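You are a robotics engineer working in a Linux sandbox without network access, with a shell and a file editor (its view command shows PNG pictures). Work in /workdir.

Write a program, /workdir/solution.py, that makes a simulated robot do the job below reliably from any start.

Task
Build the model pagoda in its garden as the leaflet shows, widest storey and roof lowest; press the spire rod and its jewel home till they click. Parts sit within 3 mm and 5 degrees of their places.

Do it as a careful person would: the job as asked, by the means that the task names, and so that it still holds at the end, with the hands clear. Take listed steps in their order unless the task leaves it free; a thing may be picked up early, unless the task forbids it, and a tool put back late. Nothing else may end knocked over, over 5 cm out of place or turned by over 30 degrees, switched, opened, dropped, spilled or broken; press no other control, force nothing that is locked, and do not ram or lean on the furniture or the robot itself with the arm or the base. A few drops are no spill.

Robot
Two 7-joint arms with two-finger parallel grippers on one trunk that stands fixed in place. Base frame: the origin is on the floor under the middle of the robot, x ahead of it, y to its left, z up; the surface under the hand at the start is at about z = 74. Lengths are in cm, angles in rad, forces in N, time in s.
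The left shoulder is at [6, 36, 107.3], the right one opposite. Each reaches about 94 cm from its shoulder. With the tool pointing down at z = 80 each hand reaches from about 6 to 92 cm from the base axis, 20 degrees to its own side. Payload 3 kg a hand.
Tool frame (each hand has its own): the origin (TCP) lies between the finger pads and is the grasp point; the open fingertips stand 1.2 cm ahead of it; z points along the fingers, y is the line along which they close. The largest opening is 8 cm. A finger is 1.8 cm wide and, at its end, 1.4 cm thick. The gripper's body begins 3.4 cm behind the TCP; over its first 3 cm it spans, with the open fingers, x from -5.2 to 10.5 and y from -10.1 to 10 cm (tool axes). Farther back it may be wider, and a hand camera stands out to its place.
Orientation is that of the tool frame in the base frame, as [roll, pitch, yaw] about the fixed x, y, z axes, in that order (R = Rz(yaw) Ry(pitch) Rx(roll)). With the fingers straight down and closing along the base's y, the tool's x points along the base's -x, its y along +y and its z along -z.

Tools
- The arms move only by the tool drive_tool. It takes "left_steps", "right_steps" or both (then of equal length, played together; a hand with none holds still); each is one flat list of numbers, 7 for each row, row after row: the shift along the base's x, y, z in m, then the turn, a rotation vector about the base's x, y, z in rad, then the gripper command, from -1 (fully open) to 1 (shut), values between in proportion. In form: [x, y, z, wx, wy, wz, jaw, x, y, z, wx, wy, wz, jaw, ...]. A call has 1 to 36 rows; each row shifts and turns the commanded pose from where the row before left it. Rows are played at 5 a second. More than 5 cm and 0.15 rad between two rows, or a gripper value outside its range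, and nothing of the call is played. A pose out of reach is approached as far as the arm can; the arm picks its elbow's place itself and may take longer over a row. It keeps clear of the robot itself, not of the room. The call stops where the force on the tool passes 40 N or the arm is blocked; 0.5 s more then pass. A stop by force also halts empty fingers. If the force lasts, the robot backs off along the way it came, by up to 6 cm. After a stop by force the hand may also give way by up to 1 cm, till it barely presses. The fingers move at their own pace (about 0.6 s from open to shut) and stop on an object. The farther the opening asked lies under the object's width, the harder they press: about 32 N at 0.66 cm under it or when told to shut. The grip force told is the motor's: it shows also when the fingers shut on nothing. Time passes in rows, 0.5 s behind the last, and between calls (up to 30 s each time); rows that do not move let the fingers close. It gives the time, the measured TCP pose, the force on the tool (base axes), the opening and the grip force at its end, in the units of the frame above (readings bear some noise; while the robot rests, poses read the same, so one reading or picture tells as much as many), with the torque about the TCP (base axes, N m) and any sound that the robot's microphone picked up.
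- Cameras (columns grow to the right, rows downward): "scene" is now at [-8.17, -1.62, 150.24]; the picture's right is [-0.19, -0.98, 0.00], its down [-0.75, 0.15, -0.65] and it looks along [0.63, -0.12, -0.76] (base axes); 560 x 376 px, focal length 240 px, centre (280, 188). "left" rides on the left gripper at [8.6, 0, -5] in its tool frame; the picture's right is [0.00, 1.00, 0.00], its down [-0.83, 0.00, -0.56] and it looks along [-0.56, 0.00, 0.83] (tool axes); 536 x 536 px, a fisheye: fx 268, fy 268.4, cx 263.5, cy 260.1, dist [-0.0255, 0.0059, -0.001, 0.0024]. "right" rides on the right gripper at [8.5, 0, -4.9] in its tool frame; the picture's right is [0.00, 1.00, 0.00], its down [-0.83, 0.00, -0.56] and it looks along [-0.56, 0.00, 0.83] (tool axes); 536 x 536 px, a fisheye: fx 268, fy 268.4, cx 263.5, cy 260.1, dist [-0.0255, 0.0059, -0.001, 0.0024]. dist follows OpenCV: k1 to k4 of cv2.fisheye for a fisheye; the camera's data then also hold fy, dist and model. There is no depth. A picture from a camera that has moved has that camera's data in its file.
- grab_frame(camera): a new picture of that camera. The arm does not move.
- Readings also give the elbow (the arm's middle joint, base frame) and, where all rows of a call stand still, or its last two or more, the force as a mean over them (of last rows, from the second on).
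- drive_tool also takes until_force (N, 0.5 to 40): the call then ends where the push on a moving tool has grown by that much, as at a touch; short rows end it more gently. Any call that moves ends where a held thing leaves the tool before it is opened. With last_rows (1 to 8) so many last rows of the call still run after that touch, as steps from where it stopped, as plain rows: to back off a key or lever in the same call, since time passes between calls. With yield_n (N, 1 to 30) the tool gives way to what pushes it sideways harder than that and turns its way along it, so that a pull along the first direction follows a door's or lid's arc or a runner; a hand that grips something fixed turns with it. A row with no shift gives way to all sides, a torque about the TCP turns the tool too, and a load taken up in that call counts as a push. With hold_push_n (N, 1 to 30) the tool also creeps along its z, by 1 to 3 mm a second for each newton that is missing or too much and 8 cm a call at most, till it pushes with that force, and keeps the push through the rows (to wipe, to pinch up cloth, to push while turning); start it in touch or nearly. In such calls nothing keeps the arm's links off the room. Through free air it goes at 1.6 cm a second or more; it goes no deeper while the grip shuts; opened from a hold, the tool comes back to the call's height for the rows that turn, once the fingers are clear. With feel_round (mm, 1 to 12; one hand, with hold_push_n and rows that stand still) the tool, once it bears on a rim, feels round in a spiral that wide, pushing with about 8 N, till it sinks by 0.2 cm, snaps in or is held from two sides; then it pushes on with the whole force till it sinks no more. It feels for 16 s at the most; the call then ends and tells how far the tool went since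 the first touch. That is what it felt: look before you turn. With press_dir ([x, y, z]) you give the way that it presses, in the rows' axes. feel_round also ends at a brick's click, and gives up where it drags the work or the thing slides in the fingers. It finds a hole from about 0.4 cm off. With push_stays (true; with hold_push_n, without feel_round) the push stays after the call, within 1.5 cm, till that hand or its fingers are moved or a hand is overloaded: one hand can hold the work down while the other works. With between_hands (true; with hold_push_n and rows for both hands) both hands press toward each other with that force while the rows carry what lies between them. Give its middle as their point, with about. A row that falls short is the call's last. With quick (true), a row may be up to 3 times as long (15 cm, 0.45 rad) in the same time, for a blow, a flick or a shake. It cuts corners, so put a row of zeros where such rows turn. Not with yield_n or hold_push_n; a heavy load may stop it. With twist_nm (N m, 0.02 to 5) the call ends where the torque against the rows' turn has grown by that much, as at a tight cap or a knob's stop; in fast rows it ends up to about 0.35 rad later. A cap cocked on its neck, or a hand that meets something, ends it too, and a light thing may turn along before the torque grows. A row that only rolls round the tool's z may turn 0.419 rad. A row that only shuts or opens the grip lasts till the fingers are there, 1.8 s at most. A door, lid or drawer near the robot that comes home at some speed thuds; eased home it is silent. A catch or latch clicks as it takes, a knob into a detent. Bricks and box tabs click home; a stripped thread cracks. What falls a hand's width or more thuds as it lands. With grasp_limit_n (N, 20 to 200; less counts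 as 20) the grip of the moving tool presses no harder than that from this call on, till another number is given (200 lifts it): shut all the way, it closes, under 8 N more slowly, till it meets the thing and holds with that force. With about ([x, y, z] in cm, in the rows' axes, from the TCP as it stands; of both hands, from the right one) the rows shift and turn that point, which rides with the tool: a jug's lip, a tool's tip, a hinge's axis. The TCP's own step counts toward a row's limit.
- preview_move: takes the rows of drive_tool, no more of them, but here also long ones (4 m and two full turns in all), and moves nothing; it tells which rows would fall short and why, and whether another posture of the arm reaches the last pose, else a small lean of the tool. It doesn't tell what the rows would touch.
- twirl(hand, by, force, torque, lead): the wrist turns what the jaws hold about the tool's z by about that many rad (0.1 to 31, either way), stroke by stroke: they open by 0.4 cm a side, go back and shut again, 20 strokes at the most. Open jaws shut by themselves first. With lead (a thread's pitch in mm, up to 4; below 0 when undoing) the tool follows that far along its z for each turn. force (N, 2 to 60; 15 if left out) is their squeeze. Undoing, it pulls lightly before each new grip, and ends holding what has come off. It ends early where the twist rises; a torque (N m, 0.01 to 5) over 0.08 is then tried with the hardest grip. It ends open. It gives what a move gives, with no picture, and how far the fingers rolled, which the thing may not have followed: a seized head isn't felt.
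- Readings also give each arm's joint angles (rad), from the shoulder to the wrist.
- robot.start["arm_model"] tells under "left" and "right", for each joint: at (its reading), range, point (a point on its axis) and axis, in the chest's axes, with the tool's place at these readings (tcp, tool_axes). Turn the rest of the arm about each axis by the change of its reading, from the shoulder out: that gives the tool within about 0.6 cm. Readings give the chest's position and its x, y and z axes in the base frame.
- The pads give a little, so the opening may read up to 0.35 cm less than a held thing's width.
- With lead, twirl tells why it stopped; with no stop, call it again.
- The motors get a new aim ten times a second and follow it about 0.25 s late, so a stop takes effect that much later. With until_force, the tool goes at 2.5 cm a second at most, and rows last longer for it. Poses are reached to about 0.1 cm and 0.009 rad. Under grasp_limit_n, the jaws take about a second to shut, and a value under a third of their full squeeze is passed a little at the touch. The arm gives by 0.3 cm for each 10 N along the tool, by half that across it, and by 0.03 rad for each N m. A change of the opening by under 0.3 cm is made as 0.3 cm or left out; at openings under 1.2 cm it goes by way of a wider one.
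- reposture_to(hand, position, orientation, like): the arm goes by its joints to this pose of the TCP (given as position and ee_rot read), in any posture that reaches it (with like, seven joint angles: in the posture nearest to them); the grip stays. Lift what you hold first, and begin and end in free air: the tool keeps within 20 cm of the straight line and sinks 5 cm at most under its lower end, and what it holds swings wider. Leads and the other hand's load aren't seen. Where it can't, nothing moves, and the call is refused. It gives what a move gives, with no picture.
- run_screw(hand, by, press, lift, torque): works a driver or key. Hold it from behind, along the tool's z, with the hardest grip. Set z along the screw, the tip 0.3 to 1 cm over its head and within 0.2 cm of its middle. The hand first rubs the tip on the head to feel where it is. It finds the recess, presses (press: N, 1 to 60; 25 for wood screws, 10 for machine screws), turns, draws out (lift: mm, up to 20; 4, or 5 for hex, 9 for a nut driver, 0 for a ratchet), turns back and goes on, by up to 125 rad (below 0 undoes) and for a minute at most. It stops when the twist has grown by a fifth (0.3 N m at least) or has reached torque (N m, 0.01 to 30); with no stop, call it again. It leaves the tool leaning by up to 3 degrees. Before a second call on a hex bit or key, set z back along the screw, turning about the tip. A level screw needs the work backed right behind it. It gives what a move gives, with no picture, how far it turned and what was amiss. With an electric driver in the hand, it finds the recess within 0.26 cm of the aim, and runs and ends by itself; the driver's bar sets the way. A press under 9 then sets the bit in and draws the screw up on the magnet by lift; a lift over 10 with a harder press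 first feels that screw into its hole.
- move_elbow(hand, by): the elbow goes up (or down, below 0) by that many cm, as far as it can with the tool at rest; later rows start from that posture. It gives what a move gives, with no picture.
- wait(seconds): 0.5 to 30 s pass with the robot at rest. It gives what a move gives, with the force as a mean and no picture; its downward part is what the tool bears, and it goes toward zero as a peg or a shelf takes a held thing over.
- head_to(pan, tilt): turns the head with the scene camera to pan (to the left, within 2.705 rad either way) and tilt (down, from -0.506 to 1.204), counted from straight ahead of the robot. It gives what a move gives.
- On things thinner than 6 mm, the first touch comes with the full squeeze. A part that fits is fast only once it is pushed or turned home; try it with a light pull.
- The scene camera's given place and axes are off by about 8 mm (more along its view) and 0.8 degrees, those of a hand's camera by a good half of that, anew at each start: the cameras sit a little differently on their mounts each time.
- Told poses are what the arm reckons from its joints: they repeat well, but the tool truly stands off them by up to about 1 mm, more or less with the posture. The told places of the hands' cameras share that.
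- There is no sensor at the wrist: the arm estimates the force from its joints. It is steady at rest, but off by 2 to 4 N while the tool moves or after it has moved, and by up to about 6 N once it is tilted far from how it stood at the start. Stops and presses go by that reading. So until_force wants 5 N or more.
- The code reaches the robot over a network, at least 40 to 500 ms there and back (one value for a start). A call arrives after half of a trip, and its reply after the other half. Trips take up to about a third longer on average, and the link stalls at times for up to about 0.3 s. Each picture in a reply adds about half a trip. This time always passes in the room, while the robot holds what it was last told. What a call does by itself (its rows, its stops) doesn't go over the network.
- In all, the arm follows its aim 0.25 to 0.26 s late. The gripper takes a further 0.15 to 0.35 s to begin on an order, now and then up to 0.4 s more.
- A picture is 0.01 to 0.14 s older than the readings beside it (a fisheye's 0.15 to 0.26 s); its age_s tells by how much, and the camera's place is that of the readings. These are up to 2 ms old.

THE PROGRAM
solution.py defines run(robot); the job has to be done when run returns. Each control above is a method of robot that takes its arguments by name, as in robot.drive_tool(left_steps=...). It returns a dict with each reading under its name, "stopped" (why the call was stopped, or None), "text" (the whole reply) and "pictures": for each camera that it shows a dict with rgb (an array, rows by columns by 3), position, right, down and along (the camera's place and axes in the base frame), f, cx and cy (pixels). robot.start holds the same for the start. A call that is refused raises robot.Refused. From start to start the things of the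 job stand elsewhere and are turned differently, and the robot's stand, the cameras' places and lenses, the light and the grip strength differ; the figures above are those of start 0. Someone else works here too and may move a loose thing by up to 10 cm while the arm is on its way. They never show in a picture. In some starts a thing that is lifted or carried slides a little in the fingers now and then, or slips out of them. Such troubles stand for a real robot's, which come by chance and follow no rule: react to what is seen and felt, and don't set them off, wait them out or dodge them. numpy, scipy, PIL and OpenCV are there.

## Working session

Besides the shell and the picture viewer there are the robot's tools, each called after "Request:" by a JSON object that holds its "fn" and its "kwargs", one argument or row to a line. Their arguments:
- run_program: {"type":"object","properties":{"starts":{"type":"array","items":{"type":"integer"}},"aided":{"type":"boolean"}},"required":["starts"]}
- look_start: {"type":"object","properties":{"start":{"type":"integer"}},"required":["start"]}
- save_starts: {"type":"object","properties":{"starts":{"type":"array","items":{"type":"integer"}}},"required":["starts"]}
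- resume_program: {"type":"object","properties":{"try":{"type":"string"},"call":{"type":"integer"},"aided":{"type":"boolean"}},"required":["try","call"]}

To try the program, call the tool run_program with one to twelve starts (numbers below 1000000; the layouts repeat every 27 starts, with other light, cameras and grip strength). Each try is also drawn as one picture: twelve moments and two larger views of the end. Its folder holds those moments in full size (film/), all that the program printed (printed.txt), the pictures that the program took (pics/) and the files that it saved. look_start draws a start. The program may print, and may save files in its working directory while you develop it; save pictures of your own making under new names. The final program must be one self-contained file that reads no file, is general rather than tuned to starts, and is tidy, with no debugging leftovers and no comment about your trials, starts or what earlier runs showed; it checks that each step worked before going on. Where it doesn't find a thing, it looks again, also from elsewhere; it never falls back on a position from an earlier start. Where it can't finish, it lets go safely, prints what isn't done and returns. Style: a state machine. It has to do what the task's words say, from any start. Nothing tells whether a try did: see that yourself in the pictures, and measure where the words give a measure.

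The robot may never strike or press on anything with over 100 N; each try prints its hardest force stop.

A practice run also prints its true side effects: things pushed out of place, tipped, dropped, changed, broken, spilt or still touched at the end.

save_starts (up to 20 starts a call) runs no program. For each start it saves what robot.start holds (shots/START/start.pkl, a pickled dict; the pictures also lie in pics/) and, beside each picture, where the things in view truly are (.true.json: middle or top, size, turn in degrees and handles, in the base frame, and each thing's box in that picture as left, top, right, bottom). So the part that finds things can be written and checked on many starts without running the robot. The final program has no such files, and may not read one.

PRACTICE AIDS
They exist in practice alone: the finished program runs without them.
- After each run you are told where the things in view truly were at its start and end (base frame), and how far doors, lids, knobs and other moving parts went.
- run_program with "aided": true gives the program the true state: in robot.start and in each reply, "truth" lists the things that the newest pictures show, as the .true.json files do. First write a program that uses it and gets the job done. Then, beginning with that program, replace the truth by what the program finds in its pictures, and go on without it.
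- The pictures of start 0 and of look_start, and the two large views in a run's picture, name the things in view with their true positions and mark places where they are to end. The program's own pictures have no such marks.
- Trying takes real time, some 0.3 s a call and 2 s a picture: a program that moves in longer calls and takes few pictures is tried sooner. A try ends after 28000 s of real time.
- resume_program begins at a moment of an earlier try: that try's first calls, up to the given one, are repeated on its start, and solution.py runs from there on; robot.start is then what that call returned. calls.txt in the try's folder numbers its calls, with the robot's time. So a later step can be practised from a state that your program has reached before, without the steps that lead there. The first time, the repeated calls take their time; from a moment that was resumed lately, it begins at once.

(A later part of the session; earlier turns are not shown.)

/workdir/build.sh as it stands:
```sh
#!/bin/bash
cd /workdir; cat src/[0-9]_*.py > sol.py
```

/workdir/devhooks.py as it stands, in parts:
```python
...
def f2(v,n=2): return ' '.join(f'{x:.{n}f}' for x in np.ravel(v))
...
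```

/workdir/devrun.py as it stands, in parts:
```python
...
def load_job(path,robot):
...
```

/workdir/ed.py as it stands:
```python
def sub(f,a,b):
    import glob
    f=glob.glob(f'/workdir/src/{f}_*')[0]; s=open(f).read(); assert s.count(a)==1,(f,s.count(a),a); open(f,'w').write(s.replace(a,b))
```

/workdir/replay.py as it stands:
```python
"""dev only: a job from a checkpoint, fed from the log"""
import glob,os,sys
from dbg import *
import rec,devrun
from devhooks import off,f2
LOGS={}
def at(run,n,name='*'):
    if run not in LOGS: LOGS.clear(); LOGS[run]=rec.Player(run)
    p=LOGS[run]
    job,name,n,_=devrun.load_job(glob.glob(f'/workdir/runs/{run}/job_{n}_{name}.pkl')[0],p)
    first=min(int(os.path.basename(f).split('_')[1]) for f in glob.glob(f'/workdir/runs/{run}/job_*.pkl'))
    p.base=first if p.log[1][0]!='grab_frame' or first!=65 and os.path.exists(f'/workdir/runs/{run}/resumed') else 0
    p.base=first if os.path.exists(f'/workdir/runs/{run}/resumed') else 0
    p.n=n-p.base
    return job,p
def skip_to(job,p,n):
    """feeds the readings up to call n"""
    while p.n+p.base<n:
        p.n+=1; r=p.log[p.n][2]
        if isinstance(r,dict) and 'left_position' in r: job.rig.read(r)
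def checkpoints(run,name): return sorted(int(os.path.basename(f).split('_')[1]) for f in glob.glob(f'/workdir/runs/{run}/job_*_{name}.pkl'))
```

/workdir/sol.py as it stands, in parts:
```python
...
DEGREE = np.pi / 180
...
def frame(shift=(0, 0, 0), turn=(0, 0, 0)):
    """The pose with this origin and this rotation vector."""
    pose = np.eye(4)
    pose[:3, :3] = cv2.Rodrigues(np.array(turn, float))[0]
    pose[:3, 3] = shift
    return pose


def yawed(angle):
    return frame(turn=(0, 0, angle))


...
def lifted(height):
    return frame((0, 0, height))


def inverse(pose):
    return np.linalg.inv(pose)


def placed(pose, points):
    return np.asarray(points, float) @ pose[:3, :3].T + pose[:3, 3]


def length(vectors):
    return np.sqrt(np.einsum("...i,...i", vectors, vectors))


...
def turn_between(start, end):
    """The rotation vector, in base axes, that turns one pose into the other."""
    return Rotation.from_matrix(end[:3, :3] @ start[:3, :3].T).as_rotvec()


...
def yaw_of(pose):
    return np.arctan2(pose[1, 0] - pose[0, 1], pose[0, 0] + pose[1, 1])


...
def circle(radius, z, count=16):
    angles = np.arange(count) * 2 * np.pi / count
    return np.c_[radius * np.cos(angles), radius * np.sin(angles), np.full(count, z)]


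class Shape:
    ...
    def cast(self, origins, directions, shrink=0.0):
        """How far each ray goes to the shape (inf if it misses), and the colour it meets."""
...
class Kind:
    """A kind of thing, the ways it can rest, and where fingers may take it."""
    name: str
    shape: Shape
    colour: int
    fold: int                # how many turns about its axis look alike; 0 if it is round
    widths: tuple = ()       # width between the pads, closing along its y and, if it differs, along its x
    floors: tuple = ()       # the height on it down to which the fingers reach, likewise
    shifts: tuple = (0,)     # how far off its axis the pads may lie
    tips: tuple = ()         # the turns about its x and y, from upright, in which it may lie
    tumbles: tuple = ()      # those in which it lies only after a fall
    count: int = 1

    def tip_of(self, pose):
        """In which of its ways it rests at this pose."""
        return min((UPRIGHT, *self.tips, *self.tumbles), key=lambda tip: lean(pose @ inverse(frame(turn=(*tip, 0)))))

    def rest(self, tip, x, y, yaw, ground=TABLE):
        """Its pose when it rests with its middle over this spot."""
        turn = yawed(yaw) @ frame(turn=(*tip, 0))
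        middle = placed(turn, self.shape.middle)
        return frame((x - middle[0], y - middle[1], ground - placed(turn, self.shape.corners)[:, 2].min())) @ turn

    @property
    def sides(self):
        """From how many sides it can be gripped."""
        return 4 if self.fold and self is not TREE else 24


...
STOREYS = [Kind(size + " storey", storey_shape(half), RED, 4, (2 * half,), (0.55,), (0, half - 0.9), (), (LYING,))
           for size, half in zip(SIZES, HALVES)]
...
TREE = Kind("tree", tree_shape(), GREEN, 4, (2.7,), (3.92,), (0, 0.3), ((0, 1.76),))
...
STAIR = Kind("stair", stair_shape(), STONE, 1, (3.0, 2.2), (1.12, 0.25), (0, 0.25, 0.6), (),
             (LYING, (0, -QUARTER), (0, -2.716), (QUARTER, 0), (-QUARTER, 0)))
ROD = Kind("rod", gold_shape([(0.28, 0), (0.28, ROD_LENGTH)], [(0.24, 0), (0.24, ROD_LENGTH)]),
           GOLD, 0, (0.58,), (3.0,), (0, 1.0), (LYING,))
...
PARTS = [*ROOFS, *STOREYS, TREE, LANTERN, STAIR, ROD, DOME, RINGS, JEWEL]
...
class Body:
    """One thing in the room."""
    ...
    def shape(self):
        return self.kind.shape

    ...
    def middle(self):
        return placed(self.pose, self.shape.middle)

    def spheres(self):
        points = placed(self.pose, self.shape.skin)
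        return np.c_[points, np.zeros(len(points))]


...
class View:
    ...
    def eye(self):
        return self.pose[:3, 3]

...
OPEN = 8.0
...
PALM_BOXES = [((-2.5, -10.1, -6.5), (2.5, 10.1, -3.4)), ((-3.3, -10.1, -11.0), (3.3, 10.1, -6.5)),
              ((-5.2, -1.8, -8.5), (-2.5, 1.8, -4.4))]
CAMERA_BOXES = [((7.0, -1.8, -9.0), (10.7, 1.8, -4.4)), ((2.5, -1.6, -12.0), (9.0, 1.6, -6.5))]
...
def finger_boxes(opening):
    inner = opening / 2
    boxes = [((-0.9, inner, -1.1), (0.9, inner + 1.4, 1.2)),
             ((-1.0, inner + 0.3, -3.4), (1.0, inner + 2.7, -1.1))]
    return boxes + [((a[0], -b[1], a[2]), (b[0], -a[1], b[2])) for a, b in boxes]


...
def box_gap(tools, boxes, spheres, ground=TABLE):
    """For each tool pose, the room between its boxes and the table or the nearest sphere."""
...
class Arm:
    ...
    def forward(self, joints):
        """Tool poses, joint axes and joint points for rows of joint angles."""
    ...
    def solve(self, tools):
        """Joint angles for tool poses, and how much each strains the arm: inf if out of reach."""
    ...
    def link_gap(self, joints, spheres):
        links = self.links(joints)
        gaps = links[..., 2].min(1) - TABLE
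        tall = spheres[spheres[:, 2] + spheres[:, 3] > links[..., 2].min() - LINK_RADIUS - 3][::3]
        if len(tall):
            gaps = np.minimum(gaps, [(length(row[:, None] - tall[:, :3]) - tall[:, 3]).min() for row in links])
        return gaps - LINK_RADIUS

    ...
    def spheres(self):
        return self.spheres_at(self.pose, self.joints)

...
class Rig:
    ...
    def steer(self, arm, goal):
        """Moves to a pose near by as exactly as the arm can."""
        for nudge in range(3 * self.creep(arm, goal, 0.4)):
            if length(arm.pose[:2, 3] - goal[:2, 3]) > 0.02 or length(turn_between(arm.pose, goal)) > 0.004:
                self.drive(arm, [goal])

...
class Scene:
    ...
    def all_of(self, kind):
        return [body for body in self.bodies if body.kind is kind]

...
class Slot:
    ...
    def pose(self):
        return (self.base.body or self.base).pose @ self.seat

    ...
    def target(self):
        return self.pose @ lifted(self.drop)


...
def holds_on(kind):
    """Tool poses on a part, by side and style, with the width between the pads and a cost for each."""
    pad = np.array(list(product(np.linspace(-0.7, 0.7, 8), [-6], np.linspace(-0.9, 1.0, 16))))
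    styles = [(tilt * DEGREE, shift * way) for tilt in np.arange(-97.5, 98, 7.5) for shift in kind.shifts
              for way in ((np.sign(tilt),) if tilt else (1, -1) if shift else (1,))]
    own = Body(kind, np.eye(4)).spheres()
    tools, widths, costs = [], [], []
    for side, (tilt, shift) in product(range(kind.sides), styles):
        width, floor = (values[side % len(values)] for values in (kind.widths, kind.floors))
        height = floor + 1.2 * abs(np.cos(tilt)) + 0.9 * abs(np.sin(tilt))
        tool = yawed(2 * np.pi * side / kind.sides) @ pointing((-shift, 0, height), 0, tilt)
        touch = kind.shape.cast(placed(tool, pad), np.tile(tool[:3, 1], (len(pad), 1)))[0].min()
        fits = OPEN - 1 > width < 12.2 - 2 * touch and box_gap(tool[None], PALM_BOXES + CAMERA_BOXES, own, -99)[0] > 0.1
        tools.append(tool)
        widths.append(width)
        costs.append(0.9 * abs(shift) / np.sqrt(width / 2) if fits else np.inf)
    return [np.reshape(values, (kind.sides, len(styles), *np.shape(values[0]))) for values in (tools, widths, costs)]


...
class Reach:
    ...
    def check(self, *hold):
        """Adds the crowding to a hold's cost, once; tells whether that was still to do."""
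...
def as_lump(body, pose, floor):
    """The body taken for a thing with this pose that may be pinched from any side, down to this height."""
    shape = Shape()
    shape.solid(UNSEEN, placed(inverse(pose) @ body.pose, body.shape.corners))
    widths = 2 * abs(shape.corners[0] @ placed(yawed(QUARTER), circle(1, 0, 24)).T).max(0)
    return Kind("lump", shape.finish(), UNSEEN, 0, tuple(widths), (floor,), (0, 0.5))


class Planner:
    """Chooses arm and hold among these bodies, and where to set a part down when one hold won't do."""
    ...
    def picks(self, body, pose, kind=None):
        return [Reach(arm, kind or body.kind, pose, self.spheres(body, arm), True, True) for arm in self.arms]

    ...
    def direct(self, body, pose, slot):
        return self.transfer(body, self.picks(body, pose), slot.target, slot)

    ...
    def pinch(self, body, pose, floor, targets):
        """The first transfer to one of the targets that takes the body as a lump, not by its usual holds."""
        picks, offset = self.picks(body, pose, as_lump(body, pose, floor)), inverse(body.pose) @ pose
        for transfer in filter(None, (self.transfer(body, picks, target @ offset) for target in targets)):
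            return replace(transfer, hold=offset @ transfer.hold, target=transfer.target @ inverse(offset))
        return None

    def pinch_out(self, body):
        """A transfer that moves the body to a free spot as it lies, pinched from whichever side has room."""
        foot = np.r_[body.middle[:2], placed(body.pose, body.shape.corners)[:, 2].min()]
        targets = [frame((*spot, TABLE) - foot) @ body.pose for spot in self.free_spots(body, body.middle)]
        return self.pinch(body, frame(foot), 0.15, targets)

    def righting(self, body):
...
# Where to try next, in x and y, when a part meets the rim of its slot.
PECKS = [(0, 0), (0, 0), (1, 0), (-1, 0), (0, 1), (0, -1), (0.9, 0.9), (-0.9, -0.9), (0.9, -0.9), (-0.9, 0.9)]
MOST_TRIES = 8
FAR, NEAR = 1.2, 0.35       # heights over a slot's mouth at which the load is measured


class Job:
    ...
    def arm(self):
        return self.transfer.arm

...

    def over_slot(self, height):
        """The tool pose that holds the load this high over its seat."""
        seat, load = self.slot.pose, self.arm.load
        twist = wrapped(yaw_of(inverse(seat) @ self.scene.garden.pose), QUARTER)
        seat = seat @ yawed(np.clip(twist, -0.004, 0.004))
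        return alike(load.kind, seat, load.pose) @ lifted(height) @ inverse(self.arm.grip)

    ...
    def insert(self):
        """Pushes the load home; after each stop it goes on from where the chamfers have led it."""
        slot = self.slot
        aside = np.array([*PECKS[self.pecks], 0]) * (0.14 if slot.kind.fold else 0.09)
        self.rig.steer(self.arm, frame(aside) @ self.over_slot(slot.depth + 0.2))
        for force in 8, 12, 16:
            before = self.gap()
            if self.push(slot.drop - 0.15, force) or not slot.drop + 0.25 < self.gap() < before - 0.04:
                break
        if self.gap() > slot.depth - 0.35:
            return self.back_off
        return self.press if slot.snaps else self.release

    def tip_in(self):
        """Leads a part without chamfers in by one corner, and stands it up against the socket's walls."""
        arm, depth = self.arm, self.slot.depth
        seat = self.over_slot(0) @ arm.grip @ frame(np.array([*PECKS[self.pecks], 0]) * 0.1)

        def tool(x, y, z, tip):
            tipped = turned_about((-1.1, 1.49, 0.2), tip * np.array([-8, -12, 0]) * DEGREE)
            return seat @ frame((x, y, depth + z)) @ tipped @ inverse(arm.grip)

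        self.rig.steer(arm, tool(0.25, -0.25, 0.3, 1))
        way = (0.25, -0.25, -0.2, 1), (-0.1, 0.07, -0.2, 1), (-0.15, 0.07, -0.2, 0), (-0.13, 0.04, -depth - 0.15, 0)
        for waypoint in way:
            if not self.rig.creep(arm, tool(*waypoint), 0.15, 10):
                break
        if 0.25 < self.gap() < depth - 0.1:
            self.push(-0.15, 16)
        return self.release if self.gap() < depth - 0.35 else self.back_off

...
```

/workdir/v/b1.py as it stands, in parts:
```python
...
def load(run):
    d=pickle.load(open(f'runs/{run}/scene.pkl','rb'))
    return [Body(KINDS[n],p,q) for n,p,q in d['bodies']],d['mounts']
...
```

```bash
cd /workdir && export PYTHONPATH=$PYTHONPATH:. && cat > v/g2.py <<'E'
from replay import *
job,p=at('030_start50',470,'choose')
print([(b.kind.name,f2(b.middle,1),b.built) for b in job.scene.bodies if not b.built])
pl=Planner(job.rig.arms,job.scene.bodies); slot=[s for s in job.slots if not s.body][0]
print(slot.kind.name)
body=job.scene.all_of(slot.kind)[0]
for pk in pl.picks(body,body.pose):
    fin=np.isfinite(pk.costs); print(pk.arm.side,fin.sum())
    for h in np.argwhere(fin):
        c=pk.costs[tuple(h)]; pk.check(*h); t=pk.tools[tuple(h)]
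        way=np.array([lifted(z)@t for z in (0,1.5,4)])
        print(h,f2(c),f2(pk.costs[tuple(h)]),f2(t[:3,2]),'fg',f2(box_gap(way,finger_boxes(4.3)+finger_boxes(5.6),pk.spheres).min()),'pg',f2(box_gap(way,PALM_BOXES+CAMERA_BOXES,pk.spheres).min()),'lg',f2(pk.arm.link_gap(pk.joints[tuple(h)][None],pk.spheres)))
for n in checkpoints('030_start50','choose')[:7]:
    job,p=at('030_start50',n,'choose')
    print(n,[int(s.foreseen) for s in job.slots],[(b.kind.name,f2(b.pose[:3,3],1),f2(yaw_of(b.pose))) for b in job.scene.bodies if b.kind in(slot.kind,LEAFLET,RACK)])
E
python3 v/g2.py | cut -c1-400 | head -90; sed -n 1,200p runs/030_start52/trace.txt | grep -E "joint|carry|STOP|approach" | head -50 | cut -c1-170
```

```text
[('leaflet', '100.2 -20.2 87.3', False), ('rack', '79.0 4.4 74.7', False), ('narrow roof', '77.7 -58.8 75.4', False), ('narrowest roof', '82.1 -27.5 76.0', False), ('narrowest storey', '42.6 -0.7 75.0', False), ('dome', '55.7 -42.3 74.6', False), ('narrow storey', '86.5 -3.4 75.1', False), ('rod', '78.8 -0.9 77.8', False), ('ring stack', '48.2 9.8 75.6', False), ('jewel', '60.7 17.4 74.9', False)]
narrow storey
right 18
[ 0 34] 1.97 inf 0.35 0.16 -0.92 fg 0.50 pg -0.31 lg 1.19
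[ 0 35] 1.52 inf 0.45 0.21 -0.87 fg 0.50 pg -0.87 lg -0.45
[ 0 36] 2.09 inf 0.45 0.21 -0.87 fg 0.50 pg -0.68 lg -0.93
[ 0 37] 1.75 inf 0.55 0.26 -0.79 fg 0.50 pg -1.58 lg -2.30
[ 0 38] 2.50 inf 0.55 0.26 -0.79 fg 0.50 pg -1.15 lg -2.69
[ 0 39] 2.19 inf 0.64 0.30 -0.71 fg 0.50 pg -2.48 lg -3.63
[ 0 40] 2.97 inf 0.64 0.30 -0.71 fg 0.50 pg -2.48 lg -3.38
[ 0 41] 2.83 inf 0.72 0.34 -0.61 fg 0.50 pg -3.87 lg -4.44
[ 0 42] 3.71 inf 0.72 0.34 -0.61 fg 0.36 pg -3.88 lg -4.36
[ 2 12] 2.91 inf 0.72 0.34 -0.61 fg 0.50 pg -1.53 lg -4.44
[ 2 13] 3.76 inf 0.72 0.34 -0.61 fg 0.36 pg -1.52 lg -4.36
[ 2 14] 2.30 inf 0.64 0.30 -0.71 fg 0.50 pg -1.50 lg -3.78
[ 2 15] 3.07 inf 0.64 0.30 -0.71 fg 0.50 pg -1.43 lg -3.37
[ 2 16] 1.83 inf 0.55 0.26 -0.79 fg 0.50 pg -1.34 lg -2.29
[ 2 17] 2.58 inf 0.55 0.26 -0.79 fg 0.50 pg -1.12 lg -2.68
[ 2 18] 1.56 inf 0.45 0.21 -0.87 fg 0.50 pg -0.87 lg -0.44
[ 2 19] 2.13 inf 0.45 0.21 -0.87 fg 0.50 pg -0.68 lg -0.92
[ 2 21] 2.00 inf 0.35 0.16 -0.92 fg 0.50 pg -0.31 lg 1.20
left 0
62 [0, 0, 0, 0, 0, 0, 0, 0, 0, 0, 0, 0, 0, 0, 0, 0, 0, 0] [('leaflet', '92.6 -19.5 73.6', '-0.08'), ('rack', '78.8 4.2 74.0', '1.57'), ('narrow storey', '86.4 -3.4 74.0', '0.43')]
77 [1, 1, 1, 1, 1, 1, 1, 1, 1, 1, 0, 0, 0, 0, 0, 0, 0, 0] [('leaflet', '92.6 -19.5 73.6', '-0.08'), ('rack', '78.8 4.2 74.0', '1.57'), ('narrow storey', '86.6 -3.1 73.9', '0.43')]
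95 [1, 1, 1, 1, 1, 1, 1, 1, 1, 1, 0, 0, 0, 0, 0, 0, 0, 0] [('leaflet', '92.6 -19.5 73.6', '-0.08'), ('rack', '79.0 4.2 74.0', '1.58'), ('narrow storey', '86.7 -3.5 74.0', '0.44')]
112 [1, 1, 1, 1, 1, 1, 1, 1, 1, 1, 1, 1, 1, 1, 1, 0, 0, 0] [('leaflet', '92.6 -19.5 73.6', '-0.08'), ('rack', '79.0 4.2 74.0', '1.58'), ('narrow storey', '86.7 -3.5 74.0', '0.44')]
128 [1, 1, 1, 1, 1, 1, 1, 1, 1, 1, 1, 1, 1, 1, 1, 1, 1, 0] [('leaflet', '92.6 -19.5 73.6', '-0.08'), ('rack', '79.0 4.2 74.0', '1.58'), ('narrow storey', '86.5 -3.4 74.0', '0.44')]
163 [1, 1, 1, 1, 1, 1, 1, 1, 1, 1, 1, 1, 1, 1, 1, 1, 1, 1] [('leaflet', '92.6 -19.5 73.6', '-0.08'), ('rack', '79.0 4.2 74.0', '1.58'), ('narrow storey', '86.5 -3.4 74.0', '0.44')]
200 [1, 1, 1, 1, 1, 1, 1, 1, 1, 1, 1, 1, 1, 1, 1, 1, 1, 1] [('leaflet', '92.6 -19.5 73.6', '-0.08'), ('rack', '79.0 4.2 74.0', '1.58'), ('narrow storey', '86.5 -3.4 74.0', '0.44')]
[65] t126 cpu38 approach === tree l c0.0 w2.7 t0/0 y-106/-135 at 50.1 -0.2 78.2
[74] t175 cpu38 carry open 2.58 F22.2 spin0.66 yaw26
   [80] joint -0.13 -0.09 2.05 / 1.0 0.2 -0.2 grip -0.02 0.15 -0.04 / 1.9 0.6 5.4 q0.71 base q0.75 drift 0.00 0.01 0.01 garden 59.98 -19.94 74.01
   [86] joint -0.03 0.01 1.23 / 0.1 0.0 0.1 grip -0.06 0.17 -0.04 / 1.9 0.8 5.6 q0.71 base q0.72 drift 0.00 0.01 0.00 garden 59.95 -19.94 74.04
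   [91] creep STOP 0.04 0.01 0.74 / -0.2 0.1 -0.3 F -0.2 -1.0 2.0 T 0.06 0.00 0.12  
   [92] creep STOP 0.07 0.00 0.73 / -0.2 0.1 -0.3 F 0.4 -1.1 1.8 T 0.06 0.07 0.01  
   [95] joint 0.03 0.05 1.26 / 0.1 0.1 -0.1 grip -0.08 0.17 -0.04 / 2.2 0.8 5.7 q0.69 base q0.74 drift 0.00 0.00 0.00 garden 59.96 -19.96 74.01
   [100] creep STOP 0.03 0.02 0.76 / 0.1 0.1 -0.1 F -0.1 0.5 1.0 T -0.03 0.01 0.08  
   [101] creep STOP 0.05 0.00 0.75 / 0.1 0.1 -0.1 F 0.9 0.2 0.5 T -0.10 0.11 0.05  
   [104] joint 0.02 -0.01 1.20 / 0.3 0.4 -0.1 grip -0.09 0.19 -0.03 / 2.4 1.1 5.7 q0.69 base q0.72 drift 0.00 0.02 0.02 garden 59.96 -19.93 74.04
   [109] creep STOP 0.13 0.00 0.87 / 0.0 -0.0 0.3 F 0.1 0.3 2.3 T -0.11 0.21 0.07  
   [110] creep STOP 0.14 0.03 0.69 / 0.0 -0.0 0.3 F 0.2 -1.2 1.0 T 0.08 0.05 0.06  
   [114] joint 0.07 -0.00 1.04 / -0.5 1.5 0.2 grip -0.21 0.12 -0.01 / 1.8 2.6 5.7 q0.69 base q0.74 drift 0.00 0.00 0.00 garden 59.94 -19.96 74.00
   [119] creep STOP -0.17 -0.02 0.88 / -0.0 0.1 0.2 F 0.1 -1.0 2.0 T 0.07 0.17 0.06  
   [120] creep STOP -0.12 -0.04 0.87 / -0.0 0.1 0.2 F 0.1 -0.8 1.3 T 0.02 0.00 0.00  
   [123] joint -0.19 -0.03 1.21 / -0.2 0.8 0.3 grip -0.25 0.11 0.02 / 1.6 3.2 5.7 q0.70 base q0.75 drift -0.00 -0.00 -0.00 garden 59.94 -19.95 74.04
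   [128] creep STOP 0.05 0.07 0.87 / -0.1 -0.1 0.2 F -2.2 0.4 3.9 T 0.13 0.14 0.08  
   [129] creep STOP 0.03 0.06 0.86 / -0.0 -0.0 0.2 F 0.4 -0.2 1.3 T -0.03 0.06 0.03  
   [132] joint 0.06 0.11 1.22 / -0.0 -0.3 0.4 grip -0.22 0.13 0.01 / 1.7 3.1 5.8 q0.71 base q0.75 drift -0.00 0.00 -0.00 garden 59.98 -19.95 74.02
   [137] creep STOP 0.02 -0.08 0.86 / 0.1 0.3 -0.1 F 0.0 0.9 1.5 T -0.10 0.08 -0.05  
   [138] creep STOP 0.02 -0.08 0.86 / 0.1 0.3 -0.1 F -1.0 0.3 2.3 T 0.01 0.10 -0.04  
   [141] joint 0.02 -0.18 1.23 / 0.3 -0.2 -0.1 grip -0.18 0.12 0.07 / 2.0 2.7 5.8 q0.71 base q0.76 drift 0.00 0.01 0.00 garden 59.97 -19.96 74.02
   [144] creep STOP 0.07 0.01 0.82 / -0.2 0.0 -0.1 F 0.6 -0.2 1.3 T -0.09 0.12 0.05  
   [145] creep STOP 0.10 0.09 0.79 / -0.1 0.1 -0.1 F -0.4 -1.2 1.2 T 0.14 0.06 -0.11  
   [148] joint 0.05 -0.01 1.13 / -1.3 0.5 -0.1 grip -0.25 0.06 -0.02 / 0.8 3.1 5.8 q0.65 base q0.74 drift -0.00 0.00 -0.00 garden 59.96 -19.94 74.01
   [153] creep STOP -0.12 -0.15 0.90 / -0.0 0.1 0.4 F -1.2 0.0 1.8 T -0.04 0.06 0.03  
   [154] creep STOP -0.13 -0.17 0.89 / 0.1 0.2 0.4 F -0.2 -1.1 1.5 T 0.13 0.14 0.01  
   [157] joint -0.20 -0.17 1.22 / -0.1 0.4 0.4 grip -0.27 0.06 -0.01 / 0.7 3.3 5.8 q0.69 base q0.75 drift -0.00 0.01 0.00 garden 59.96 -19.91 74.03
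   [163] joint 0.03 -0.05 1.29 / -0.0 -0.3 -0.2 grip -0.24 0.03 -0.01 / 0.9 3.1 5.8 q0.67 base q0.75 drift -0.00 -0.00 -0.00 garden 59.96 -19.99 74.00
   [168] creep STOP 0.11 -0.01 0.80 / 0.1 0.2 0.3 F 0.0 0.1 1.0 T -0.09 -0.03 -0.02  
   [169] creep STOP 0.12 -0.02 0.80 / 0.1 0.1 0.3 F -0.5 0.2 2.4 T -0.02 0.04 -0.09  
   [172] joint 0.07 -0.06 1.18 / 0.1 0.3 0.4 grip -0.28 0.04 -0.01 / 1.0 3.3 5.8 q0.67 base q0.74 drift 0.00 0.02 0.01 garden 59.97 -19.93 74.03
   [177] creep STOP -0.12 0.14 0.86 / 0.1 -0.1 -0.2 F 0.0 -0.1 1.2 T -0.03 0.10 0.05  
   [178] creep STOP -0.11 0.11 0.86 / 0.1 -0.1 -0.2 F -0.1 -1.5 2.3 T 0.09 0.19 0.13  
   [184] creep STOP -14.30 11.44 -0.70 / -0.2 0.6 26.3 F -0.6 -0.8 1.4 T 0.02 -0.02 0.07  
[187] t367 cpu54 approach === tree r c0.0 w2.7 t0/0 y-146/-180 at 50.2 -0.2 78.2
[200] t401 cpu54 carry open 2.58 F22.1 spin0.99 yaw30
   [206] joint 0.18 0.20 2.07 / 0.1 -0.2 0.1 grip -0.02 0.04 -0.00 / 2.0 -0.6 2.6 q0.73 base q0.69 drift 0.02 0.00 -0.01 garden 59.85 -20.09 74.01
   [212] joint 0.04 -0.03 1.26 / -0.4 -0.0 0.0 grip -0.00 0.02 0.00 / 1.9 -0.6 2.5 q0.78 base q0.68 drift 0.01 0.01 -0.01 garden 59.85 -20.09 74.03
   [217] creep STOP 0.09 -0.01 0.76 / 0.0 -0.2 0.0 F 1.8 -2.2 1.2 T 0.18 0.17 0.05  
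   [218] creep STOP 0.14 0.00 0.73 / 0.0 -0.2 0.0 F 0.9 -1.0 0.1 T 0.05 0.03 -0.02  
   [221] joint -0.10 -0.05 1.25 / -0.0 0.8 -0.1 grip -0.09 0.01 0.02 / 1.8 0.4 2.5 q0.74 base q0.68 drift 0.01 0.01 -0.03 garden 59.85 -20.10 74.03
   [226] creep STOP 0.00 0.03 0.80 / 0.1 -0.0 -0.1 F 0.4 -1.2 0.3 T 0.05 -0.13 0.11  
   [227] creep STOP 0.04 0.03 0.76 / 0.1 -0.1 -0.1 F 0.5 -2.7 0.8 T 0.23 -0.19 0.07  
[235] t466 cpu60 approach === stair r c1.0 w3.0 t0/0 y-179/-0 at 44.7 2.6 75.0
[242] t482 cpu60 carry open 2.96 F22.2 spin0.00 yaw-179
   [248] joint 0.05 -0.05 2.20 / 0.5 -1.1 -0.4 grip -0.06 -0.06 0.01 / 0.4 -0.9 -0.3 q0.53 base q0.69 drift 0.00 -0.00 0.01 garden 59.88 -20.06 74.01
   [254] joint 0.00 0.04 1.41 / 0.3 -0.1 0.6 grip -0.08 -0.07 0.03 / 0.5 -1.0 0.2 q0.59 base q0.71 drift 0.01 -0.00 -0.01 garden 59.86 -20.06 74.02
[269] t542 cpu63 approach === lantern l c0.0 w2.3 t0/0 y70/-0 at 82.2 24.2 76.4
[279] t565 cpu64 carry open 2.21 F22.0 spin0.00 yaw69
```

```bash
cd /workdir && export PYTHONPATH=$PYTHONPATH:. && cat > v/g2.py <<'E'
from replay import *
import sol
for n in 62,77,95,112,470:
    job,p=at('030_start50',n,'choose')
    kind=STOREYS[3]; body=job.scene.all_of(kind)[0]
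    bodies=[b for b in job.scene.bodies if b.built or b.kind not in [s.kind for s in job.slots[:10]]]+[Body(s.kind,s.pose,built=True) for s in job.slots[:10] if not s.body]
    pl=Planner(job.rig.arms,bodies); t=pl.direct(body,body.pose,job.slots[10])
    print(n,f2(body.middle),[f2(b.middle)+' '+f2(b.quality) for b in job.scene.all_of(ROD)],t and (t.arm.side,f2(t.cost),f2((body.pose@t.hold)[:3,2])))
    pk=pl.picks(body,body.pose)[0]
    for h in (0,34),(2,21),(0,32),(0,33):
        tool=pk.tools[h]; way=np.array([lifted(z)@tool for z in (0,1.5,4)])
        print('   ',h,f2(pk.costs[h]),[(b.kind.name,f2(g)) for b in bodies if b is not body and (g:=box_gap(way,PALM_BOXES+CAMERA_BOXES,b.spheres(),0).min())<2])
    if n in(62,470):
        now=Planner(job.rig.arms,job.scene.bodies)
        foot=np.r_[body.middle[:2], 74]; K=as_lump(body,frame(foot),0.15)
        for pk in now.picks(body,frame(foot),K):
            fin=np.argwhere(np.isfinite(pk.costs)); [pk.check(*h) for h in fin]
            print('  lump',pk.arm.side,len(fin),np.isfinite(pk.costs).sum(),pk.costs.min(), pk.arm.points[0])
E
python3 v/g2.py | cut -c1-300
```

```text
62 86.39 -3.37 75.09 ['78.91 -1.08 77.80 0.86'] None
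    (0, 34) 1.93 [('garden', '1.84'), ('rack', '0.90'), ('rod', '-0.35')]
    (2, 21) 1.96 [('rod', '-0.35')]
    (0, 32) inf [('rod', '0.16')]
    (0, 33) inf [('rack', '0.46'), ('rod', '-0.14')]
  lump right 57 0 inf [  5.99 -36.   107.3 ]
  lump left 0 0 inf [  6.01  36.   107.3 ]
77 86.55 -3.11 75.05 ['78.96 -0.87 77.80 0.85'] None
    (0, 34) 2.11 [('rack', '0.79'), ('rod', '-0.25')]
    (2, 21) 2.13 [('rod', '-0.25')]
    (0, 32) inf [('rod', '0.13')]
    (0, 33) inf [('rack', '0.48'), ('rod', '-0.02')]
95 86.67 -3.46 75.06 ['78.84 -0.94 77.80 0.84'] None
    (0, 34) 2.07 [('rack', '0.84'), ('rod', '-0.30')]
    (2, 21) 2.10 [('rod', '-0.30')]
    (0, 32) inf [('rod', '0.09')]
    (0, 33) inf [('rack', '0.42'), ('rod', '0.00')]
112 86.67 -3.46 75.06 ['78.84 -0.94 77.80 0.84'] None
    (0, 34) 2.07 [('rack', '0.84'), ('rod', '-0.30')]
    (2, 21) 2.10 [('rod', '-0.30')]
    (0, 32) inf [('rod', '0.09')]
    (0, 33) inf [('rack', '0.42'), ('rod', '0.00')]
470 86.48 -3.39 75.06 ['78.84 -0.90 77.81 0.76'] None
    (0, 34) 1.97 [('garden', '1.98'), ('rack', '0.88'), ('rod', '-0.31')]
    (2, 21) 2.00 [('rod', '-0.31')]
    (0, 32) inf [('rod', '0.10')]
    (0, 33) inf [('rack', '0.42'), ('rod', '-0.17')]
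  lump right 57 0 inf [  5.99 -36.   107.3 ]
  lump left 0 0 inf [  6.01  36.   107.3 ]
```

```bash
cd /workdir && export PYTHONPATH=$PYTHONPATH:. && cat > v/g2.py <<'E'
from replay import *
import sol
job,p=at('030_start50',470,'choose')
body=job.scene.all_of(STOREYS[3])[0]
arm=job.rig.arms[1]; print(arm.limits.round(2)); print(arm.points.round(1), arm.tool[:3,3], arm.zero)
tools=(body.pose@holds_on(body.kind)[0])
for s in range(4):
  for k in range(tools.shape[1]):
    t=tools[s,k]
    if t[0,2]>0.05 and t[1,2]<0 and k%2==0:
        j,st=arm.solve(t[None]); e=arm.forward(j)[0][0]
        print(s,k,f2(np.arccos(-t[2,2])/DEGREE,0),f2(j),st,f2(length(e[:3,3]-t[:3,3])),f2(length(turn_between(e,t))))
E
python3 v/g2.py | cut -c1-300
```

```text
[[-2.86 -1.73 -2.86  0.1  -2.86 -0.58 -3.65]
 [ 2.86  1.73  2.86  3.04  2.86  3.12  2.08]]
[[  6.   36.  107.3]
 [  6.   36.  107.3]
 [  2.4  36.  138.7]
 [ 10.6  36.  139.6]
 [ 48.3  36.  128.8]
 [ 48.3  36.  128.8]
 [ 57.1  36.  118.1]] [ 57.14  35.97 108.14] [ 0.   -0.12 -0.    2.18 -0.    1.08  0.  ]
1 0 98 -0.15 1.69 1.05 0.79 -1.55 -0.48 -3.09 [inf] 20.09 0.47
1 2 90 -0.09 1.65 0.66 0.94 -1.19 -0.55 -3.11 [inf] 10.02 0.43
1 4 83 -0.30 1.73 1.28 0.98 -1.34 -0.21 -3.65 [inf] 22.24 0.54
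1 6 75 -0.12 1.58 0.73 0.97 -1.17 -0.42 -3.23 [inf] 11.34 0.41
1 8 68 0.24 1.73 1.19 0.26 0.11 0.58 1.51 [inf] 10.47 0.12
1 10 60 0.21 1.72 0.87 0.42 0.27 0.52 1.64 [inf] 1.46 0.00
1 12 53 0.34 1.73 0.73 0.14 0.15 0.68 1.87 [inf] 6.87 0.08
1 14 45 0.25 1.61 0.57 0.48 0.13 0.59 1.99 [inf] 1.90 0.02
1 16 38 0.34 1.70 0.41 0.23 0.12 0.78 2.14 [inf] 3.02 0.02
1 18 30 0.38 1.73 0.34 0.12 0.04 0.93 2.24 [inf] 4.45 0.03
1 20 23 0.39 1.71 0.26 0.10 0.00 1.04 2.32 [inf] 5.64 0.02
1 22 15 0.41 1.69 0.17 0.10 -0.01 1.14 -3.90 [inf] 7.01 0.02
1 24 8 0.39 1.22 0.09 0.94 -0.01 0.83 -3.85 [inf] 8.72 0.05
3 30 8 0.41 1.58 0.08 0.26 -0.01 1.18 -0.72 [inf] 6.78 0.02
3 32 15 0.40 1.69 0.17 0.10 -0.00 1.15 -0.77 [inf] 6.09 0.02
3 34 23 0.38 1.71 0.25 0.10 0.02 1.04 -0.83 [inf] 4.73 0.02
3 36 30 0.37 1.73 0.32 0.10 0.08 0.94 -0.91 [inf] 3.58 0.02
3 38 38 0.37 1.73 0.45 0.10 0.08 0.88 -1.00 [inf] 4.12 0.03
3 40 45 0.26 1.66 0.59 0.39 0.14 0.63 -1.16 [inf] 0.99 0.01
3 42 53 0.21 1.65 0.68 0.49 0.27 0.54 -1.35 [inf] 0.67 0.00
3 44 60 0.12 1.66 0.87 0.60 0.30 0.45 -1.55 [inf] 0.69 0.01
3 46 68 0.12 1.73 1.21 0.47 0.08 0.50 -1.65 [inf] 7.54 0.08
3 48 75 -0.17 1.65 0.77 0.89 -1.59 -0.35 0.28 [inf] 9.48 0.37
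3 50 83 -0.07 1.51 0.72 1.02 -1.38 -0.56 0.16 [inf] 15.30 0.25
3 52 90 0.07 1.66 0.46 0.52 -1.40 -0.58 0.52 [inf] 12.99 0.43
3 54 98 0.11 1.73 0.75 0.34 -1.75 -0.52 0.62 [inf] 16.13 0.46
```

```bash
cd /workdir && export PYTHONPATH=$PYTHONPATH:. && cat ed.py && python3 - <<'E'
from ed import sub
sub(6,'''        touch = kind.shape.cast(placed(tool, pad), np.tile(tool[:3, 1], (len(pad), 1)))[0].min()
        fits = OPEN - 1 > width < 12.2 - 2 * touch and box_gap(tool[None], PALM_BOXES + CAMERA_BOXES, own, -99)[0] > 0.1
        tools.append(tool)
        widths.append(width)
        costs.append(0.9 * abs(shift) / np.sqrt(width / 2) if fits else np.inf)
''','''        skew = width - 12 + 2 * kind.shape.cast(placed(tool, pad), np.tile(tool[:3, 1], (len(pad), 1)))[0].min()
        fits = width < OPEN - 1 and skew < kind.most_skew
        fits = fits and box_gap(tool[None], PALM_BOXES + CAMERA_BOXES, own, -99)[0] > 0.1
        tools.append(tool)
        widths.append(width)
        costs.append(0.9 * abs(shift) / np.sqrt(width / 2) + 8 * max(skew - 0.2, 0) if fits else np.inf)
''')
sub(2,'''    count: int = 1
''','''    count: int = 1
    most_skew: float = 0.2   # by how much the pads may miss its widest place
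''')
sub(6,'''UNSEEN, 0, tuple(widths), (floor,), (0, 0.5))''','''UNSEEN, 0, tuple(widths), (floor,), (0, 0.5), most_skew=0.6)''')
sub(8,'''PECKS = [(0, 0), (0, 0), (1, 0), (-1, 0), (0, 1), (0, -1), (0.9, 0.9), (-0.9, -0.9), (0.9, -0.9), (-0.9, 0.9)]
''','''PECKS = [(0, 0), (0, 0), (1, 0), (-1, 0), (0, 1), (0, -1), (0.9, 0.9), (-0.9, -0.9), (0.9, -0.9), (-0.9, 0.9)]
# With the tree, the turn of whose peg is hard to see, turns in degrees are tried instead.
TREE_PECKS = [0, 3, -3, 6, -6, 1.5, -1.5, 9, -9, 0]
''')
sub(8,'''        aside = np.array([*PECKS[self.pecks], 0]) * (0.14 if slot.kind.fold else 0.09)
        self.rig.steer(self.arm, frame(aside) @ self.over_slot(slot.depth + 0.2))
''','''        self.rig.steer(self.arm, self.over_slot(slot.depth + 0.2, self.peck()))
''')
sub(8,'''        seat = self.over_slot(0) @ arm.grip @ frame(np.array([*PECKS[self.pecks], 0]) * 0.1)
''','''        seat = self.over_slot(0, self.peck()) @ arm.grip
''')
sub(8,'''    def over_slot(self, height):
        """The tool pose that holds the load this high over its seat."""''','''    def peck(self):
        """How far beside its measured place this go tries the load."""
        if self.slot.kind is TREE:
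            return yawed(TREE_PECKS[self.pecks] * DEGREE)
        step = 0.1 if self.slot.kind is STAIR or not self.slot.kind.fold else 0.14
        return frame(step * np.array([*PECKS[self.pecks], 0]))

    def over_slot(self, height, offset=np.eye(4)):
        """The tool pose that holds the load this high over its seat."""''')
sub(8,'''load.pose) @ lifted(height) @ inverse(self.arm.grip)''','''load.pose) @ lifted(height) @ offset @ inverse(self.arm.grip)''')
E
./build.sh; cat > v/g2.py <<'E'
from replay import *
for n in 77,470:
    job,p=at('030_start50',n,'choose')
    body=job.scene.all_of(STOREYS[3])[0]
    t=Planner(job.rig.arms,job.scene.bodies).pinch_out(body)
    print(t and (t.arm.side,t.cost,t.width,f2((body.pose@t.hold)[:3,2]),f2(t.target[:3,3])))
E
python3 v/g2.py
```

```text
def sub(f,a,b):
    import glob
    f=glob.glob(f'/workdir/src/{f}_*')[0]; s=open(f).read(); assert s.count(a)==1,(f,s.count(a),a); open(f,'w').write(s.replace(a,b))
None
None
```

```bash
cd /workdir && export PYTHONPATH=$PYTHONPATH:. && cat > v/g2.py <<'E'
from replay import *
job,p=at('030_start50',77,'choose')
body=job.scene.all_of(STOREYS[3])[0]; bodies=job.scene.bodies
now=Planner(job.rig.arms,job.scene.bodies)
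foot=np.r_[body.middle[:2], 74]; K=as_lump(body,frame(foot),0.15)
print(np.isfinite(holds_on(K)[2]).sum(1))
pk=now.picks(body,frame(foot),K)[0]
rows=[]
for h in map(tuple,np.argwhere(np.isfinite(pk.costs))):
    t=pk.tools[h]; way=np.array([lifted(z)@t for z in (0,1.5,4)]); w=pk.widths[h]
    g=[(round(box_gap(way,PALM_BOXES+CAMERA_BOXES,b.spheres(),0).min(),2),b.kind.name) for b in bodies if b is not body]
    rows.append((min(g),h,f2(pk.costs[h]),f2(t[:3,2]),f2(box_gap(way,finger_boxes(w)+finger_boxes(w+1.3),pk.spheres).min()),f2(pk.arm.link_gap(pk.joints[h][None],pk.spheres))))
for r in sorted(rows)[::-1][:14]: print(r)
print([(b.kind.name,f2(b.middle,0)) for b in bodies if length(b.middle-body.middle)<22])
E
python3 v/g2.py | sed 's/np.[a-z0-9]*//g'
```

```text
[53 55 55 52 55 55 53 55 55 52 55 55 53 55 55 52 55 55 53 55 55 52 55 55]
(((-0.17), 'rod'), ((12), (19)), '3.69', '0.50 -0.00 -0.87', '0.15', '1.21')
(((-0.37), 'rack'), ((0), (36)), '1.95', '0.50 0.00 -0.87', '0.15', '1.21')
(((-0.39), 'rack'), ((16), (13)), '3.09', '0.40 0.69 -0.61', '-0.00', '3.89')
(((-0.46), 'rod'), ((13), (18)), '1.91', '0.48 0.13 -0.87', '0.15', '1.93')
(((-0.66), 'rod'), ((16), (12)), '2.97', '0.40 0.69 -0.61', '0.07', '3.69')
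(((-0.68), 'rod'), ((16), (15)), '2.93', '0.35 0.61 -0.71', '0.12', '5.74')
(((-0.72), 'dome'), ((4), (41)), '2.97', '0.40 0.69 -0.61', '0.07', '3.69')
(((-0.87), 'rod'), ((12), (16)), '1.88', '0.61 -0.00 -0.79', '0.15', '0.40')
(((-0.89), 'rod'), ((13), (19)), '3.35', '0.48 0.13 -0.87', '0.15', '1.99')
(((-0.89), 'rod'), ((1), (36)), '1.73', '0.48 0.13 -0.87', '0.15', '1.99')
(((-0.89), 'rack'), ((1), (35)), '2.09', '0.48 0.13 -0.87', '0.15', '1.93')
(((-0.91), 'rod'), ((4), (38)), '2.61', '0.30 0.53 -0.79', '0.12', '6.15')
(((-0.93), 'rod'), ((14), (19)), '2.06', '0.43 0.25 -0.87', '0.15', '3.09')
(((-0.96), 'dome'), ((4), (42)), '3.09', '0.40 0.69 -0.61', '-0.00', '3.89')
[('rack', '79 4 75'), ('widest storey', '69 9 75'), ('dome', '81 -15 75'), ('narrow storey', '87 -3 75'), ('rod', '79 -1 78'), ('ring stack', '85 5 76'), ('jewel', '85 9 75')]
```

```bash
cd /workdir && export PYTHONPATH=$PYTHONPATH:. && python3 - <<'E'
from ed import sub
sub(6,'''        skew = width - 12 + 2 * kind.shape.cast(placed(tool, pad), np.tile(tool[:3, 1], (len(pad), 1)))[0].min()
''','''        skew = width - 12 + sum(kind.shape.cast(placed(tool, pad * (1, way, 1)), np.tile(way * tool[:3, 1], (len(pad), 1)))[0].min()
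                                for way in (1, -1))
''')
sub(6,'''        return self.pinch(body, frame(foot), 0.15, targets)
''','''        return self.pinch(body, frame(foot), 0.15, targets) or self.pinch(body, frame(foot), height - 1, targets)
''')
sub(6,'''        foot = np.r_[body.middle[:2], placed(body.pose, body.shape.corners)[:, 2].min()]
''','''        levels = placed(body.pose, body.shape.corners)[:, 2]
        foot, height = np.r_[body.middle[:2], levels.min()], np.ptp(levels)
''')
E
./build.sh; cat > v/g3.py <<'E'
from replay import *
import time
for k in PARTS: print(k.name,np.isfinite(holds_on(k)[2]).sum(),end='; ')
for n in 77,470:
    job,p=at('030_start50',n,'choose')
    body=job.scene.all_of(STOREYS[3])[0]; t0=time.time()
    t=Planner(job.rig.arms,job.scene.bodies).pinch_out(body)
    print(t and (t.arm.side,t.cost,t.width,f2((body.pose@t.hold)[:3,2:]),f2(t.target[:3,3])),time.time()-t0)
E
python3 v/g3.py; cd old; python3 -c "
from sol import *
for k in PARTS: print(k.name,np.isfinite(holds_on(k)[2]).sum(),end='; ')"
```

```text
widest roof 80; wide roof 80; middling roof 80; narrow roof 84; narrowest roof 92; widest storey 220; wide storey 220; middling storey 220; narrow storey 220; narrowest storey 220; tree 1320; lantern 332; stair 330; rod 1272; dome 648; ring stack 1992; jewel 1992; ('right', np.float64(4.974729728616182), np.float64(5.717320628108689), '0.50 86.05 -0.00 -3.11 -0.87 76.65', '38.00 12.54 74.02') 2.0742390155792236
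('right', np.float64(3.55645771422078), np.float64(5.724456200115305), '0.50 85.98 -0.00 -3.39 -0.87 76.66', '58.00 2.61 74.01') 2.0572142601013184
widest roof 80; wide roof 80; middling roof 80; narrow roof 84; narrowest roof 92; widest storey 220; wide storey 220; middling storey 220; narrow storey 220; narrowest storey 220; tree 1320; lantern 332; stair 330; rod 1272; dome 648; ring stack 1992; jewel 1992; 
```

```bash
cd /workdir && export PYTHONPATH=$PYTHONPATH:. && cat > v/g4.py <<'E'
from replay import *
import pickle
out={}
for d in sorted(glob.glob('runs/02[123]_*')+glob.glob('runs/030_*')):
    run=d[5:]; 
    if not checkpoints(run,'approach'): continue
    class R: pass
    job,name,n,_=devrun.load_job(f'runs/{run}/job_{checkpoints(run,"approach")[0]}_approach.pkl',None)
    out[int(run.split('start')[1])%27]=(run,[(b.kind.name,b.pose) for b in job.scene.bodies])
pickle.dump(out,open('v/layouts.pkl','wb'))
import matplotlib
for k,(run,bs) in sorted(out.items()):
    d=dict(bs); print(k,run,len(bs),'garden',f2(d['garden'][:2,3],0),'rack',f2(d['rack'][:2,3],0),f2(yaw_of(d['rack'])/DEGREE,0),'rod',f2(d['rod'][:2,3],0),'jewel',f2(d['jewel'][:3,3],0),'leaf',f2(d['leaflet'][:2,3],0) if 'leaflet' in d else None)
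E
python3 v/g4.py 2>&1 | tail -30
```

```text
Traceback (most recent call last):
  File "/workdir/v/g4.py", line 11, in <module>
    import matplotlib
ModuleNotFoundError: No module named 'matplotlib'
```

```bash
cd /workdir && export PYTHONPATH=$PYTHONPATH:. && sed -i '/matplotlib/d' v/g4.py && cat >> v/g4.py <<'E'
img=np.full((760,1200,3),255,np.uint8)
col={'roof':(90,90,90),'storey':(0,0,255),'tree':(0,160,0),'lantern':(255,0,0),'stair':(255,120,0),'rack':(0,120,200),'garden':(0,255,0)}
for k,(run,bs) in out.items():
    g=dict(bs)['garden'][1,3]
    for n,p in bs:
        cv2.circle(img,(int(600-(p[1,3]-g)*10),int(1000-p[0,3]*10)),4,col.get(n.split()[-1],(0,210,255)),-1)
cv2.imwrite('v/a.png',img)
E
python3 v/g4.py 2>&1 | tail -30
```

```text
0 022_start27 21 garden 60 -15 rack 74 8 90 rod 74 3 jewel 75 -24 75 leaf 91 -20
1 021_start1 21 garden 60 -15 rack 74 9 88 rod 74 4 jewel 76 -32 75 leaf 90 -21
2 021_start2 21 garden 60 -20 rack 73 2 88 rod 73 -2 jewel 72 -19 75 leaf 89 -15
3 022_start30 21 garden 60 -25 rack 74 0 90 rod 74 -6 jewel 74 -18 75 leaf 90 -33
4 022_start31 21 garden 60 -15 rack 74 9 90 rod 74 4 jewel 70 -28 75 leaf 89 -10
5 022_start32 21 garden 60 -15 rack 75 8 91 rod 75 4 jewel 85 -18 75 leaf 89 -28
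6 022_start33 21 garden 60 -25 rack 73 -15 90 rod 73 -15 jewel 85 -23 75 leaf 90 -29
7 021_start7 21 garden 60 -15 rack 79 5 88 rod 78 1 jewel 85 8 75 leaf 89 -13
8 022_start35 21 garden 60 -5 rack 74 19 90 rod 74 14 jewel 65 11 75 leaf 90 -9
9 022_start36 20 garden 60 -25 rack 74 0 90 rod 73 -6 jewel 85 -8 75 leaf None
10 022_start37 21 garden 60 -15 rack 74 9 90 rod 74 4 jewel 72 -46 75 leaf 90 -8
11 023_start38 21 garden 60 -25 rack 74 -0 90 rod 74 -6 jewel 67 -5 75 leaf 90 -29
12 023_start39 21 garden 60 -20 rack 73 3 91 rod 73 -2 jewel 57 3 75 leaf 88 -12
13 023_start40 21 garden 60 -15 rack 75 11 83 rod 74 6 jewel 83 -7 75 leaf 87 -19
14 023_start41 21 garden 60 -5 rack 74 19 90 rod 74 14 jewel 84 14 75 leaf 90 -14
15 023_start42 21 garden 60 -25 rack 75 1 90 rod 75 -5 jewel 46 -18 75 leaf 88 -26
16 023_start43 21 garden 60 -15 rack 74 10 90 rod 74 4 jewel 75 -16 75 leaf 90 -20
17 023_start44 21 garden 60 -10 rack 74 14 90 rod 74 9 jewel 84 9 75 leaf 90 -11
18 023_start45 21 garden 60 -20 rack 74 -1 91 rod 74 -6 jewel 59 2 75 leaf 89 -27
19 023_start46 21 garden 60 -15 rack 74 9 90 rod 74 4 jewel 78 -6 75 leaf 89 -16
20 023_start47 21 garden 60 -15 rack 75 13 88 rod 74 8 jewel 68 -34 75 leaf 90 -24
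21 023_start48 21 garden 60 -15 rack 74 10 90 rod 74 4 jewel 85 -33 75 leaf 90 -18
22 023_start49 21 garden 60 -20 rack 74 4 90 rod 74 -1 jewel 79 4 75 leaf 89 -25
23 030_start50 21 garden 65 -20 rack 79 4 90 rod 79 -1 jewel 85 11 75 leaf 93 -20
25 030_start52 21 garden 60 -20 rack 72 8 99 rod 73 2 jewel 61 2 75 leaf 88 -20
26 030_start53 21 garden 60 -15 rack 75 7 90 rod 75 2 jewel 47 -17 75 leaf 88 -12
```

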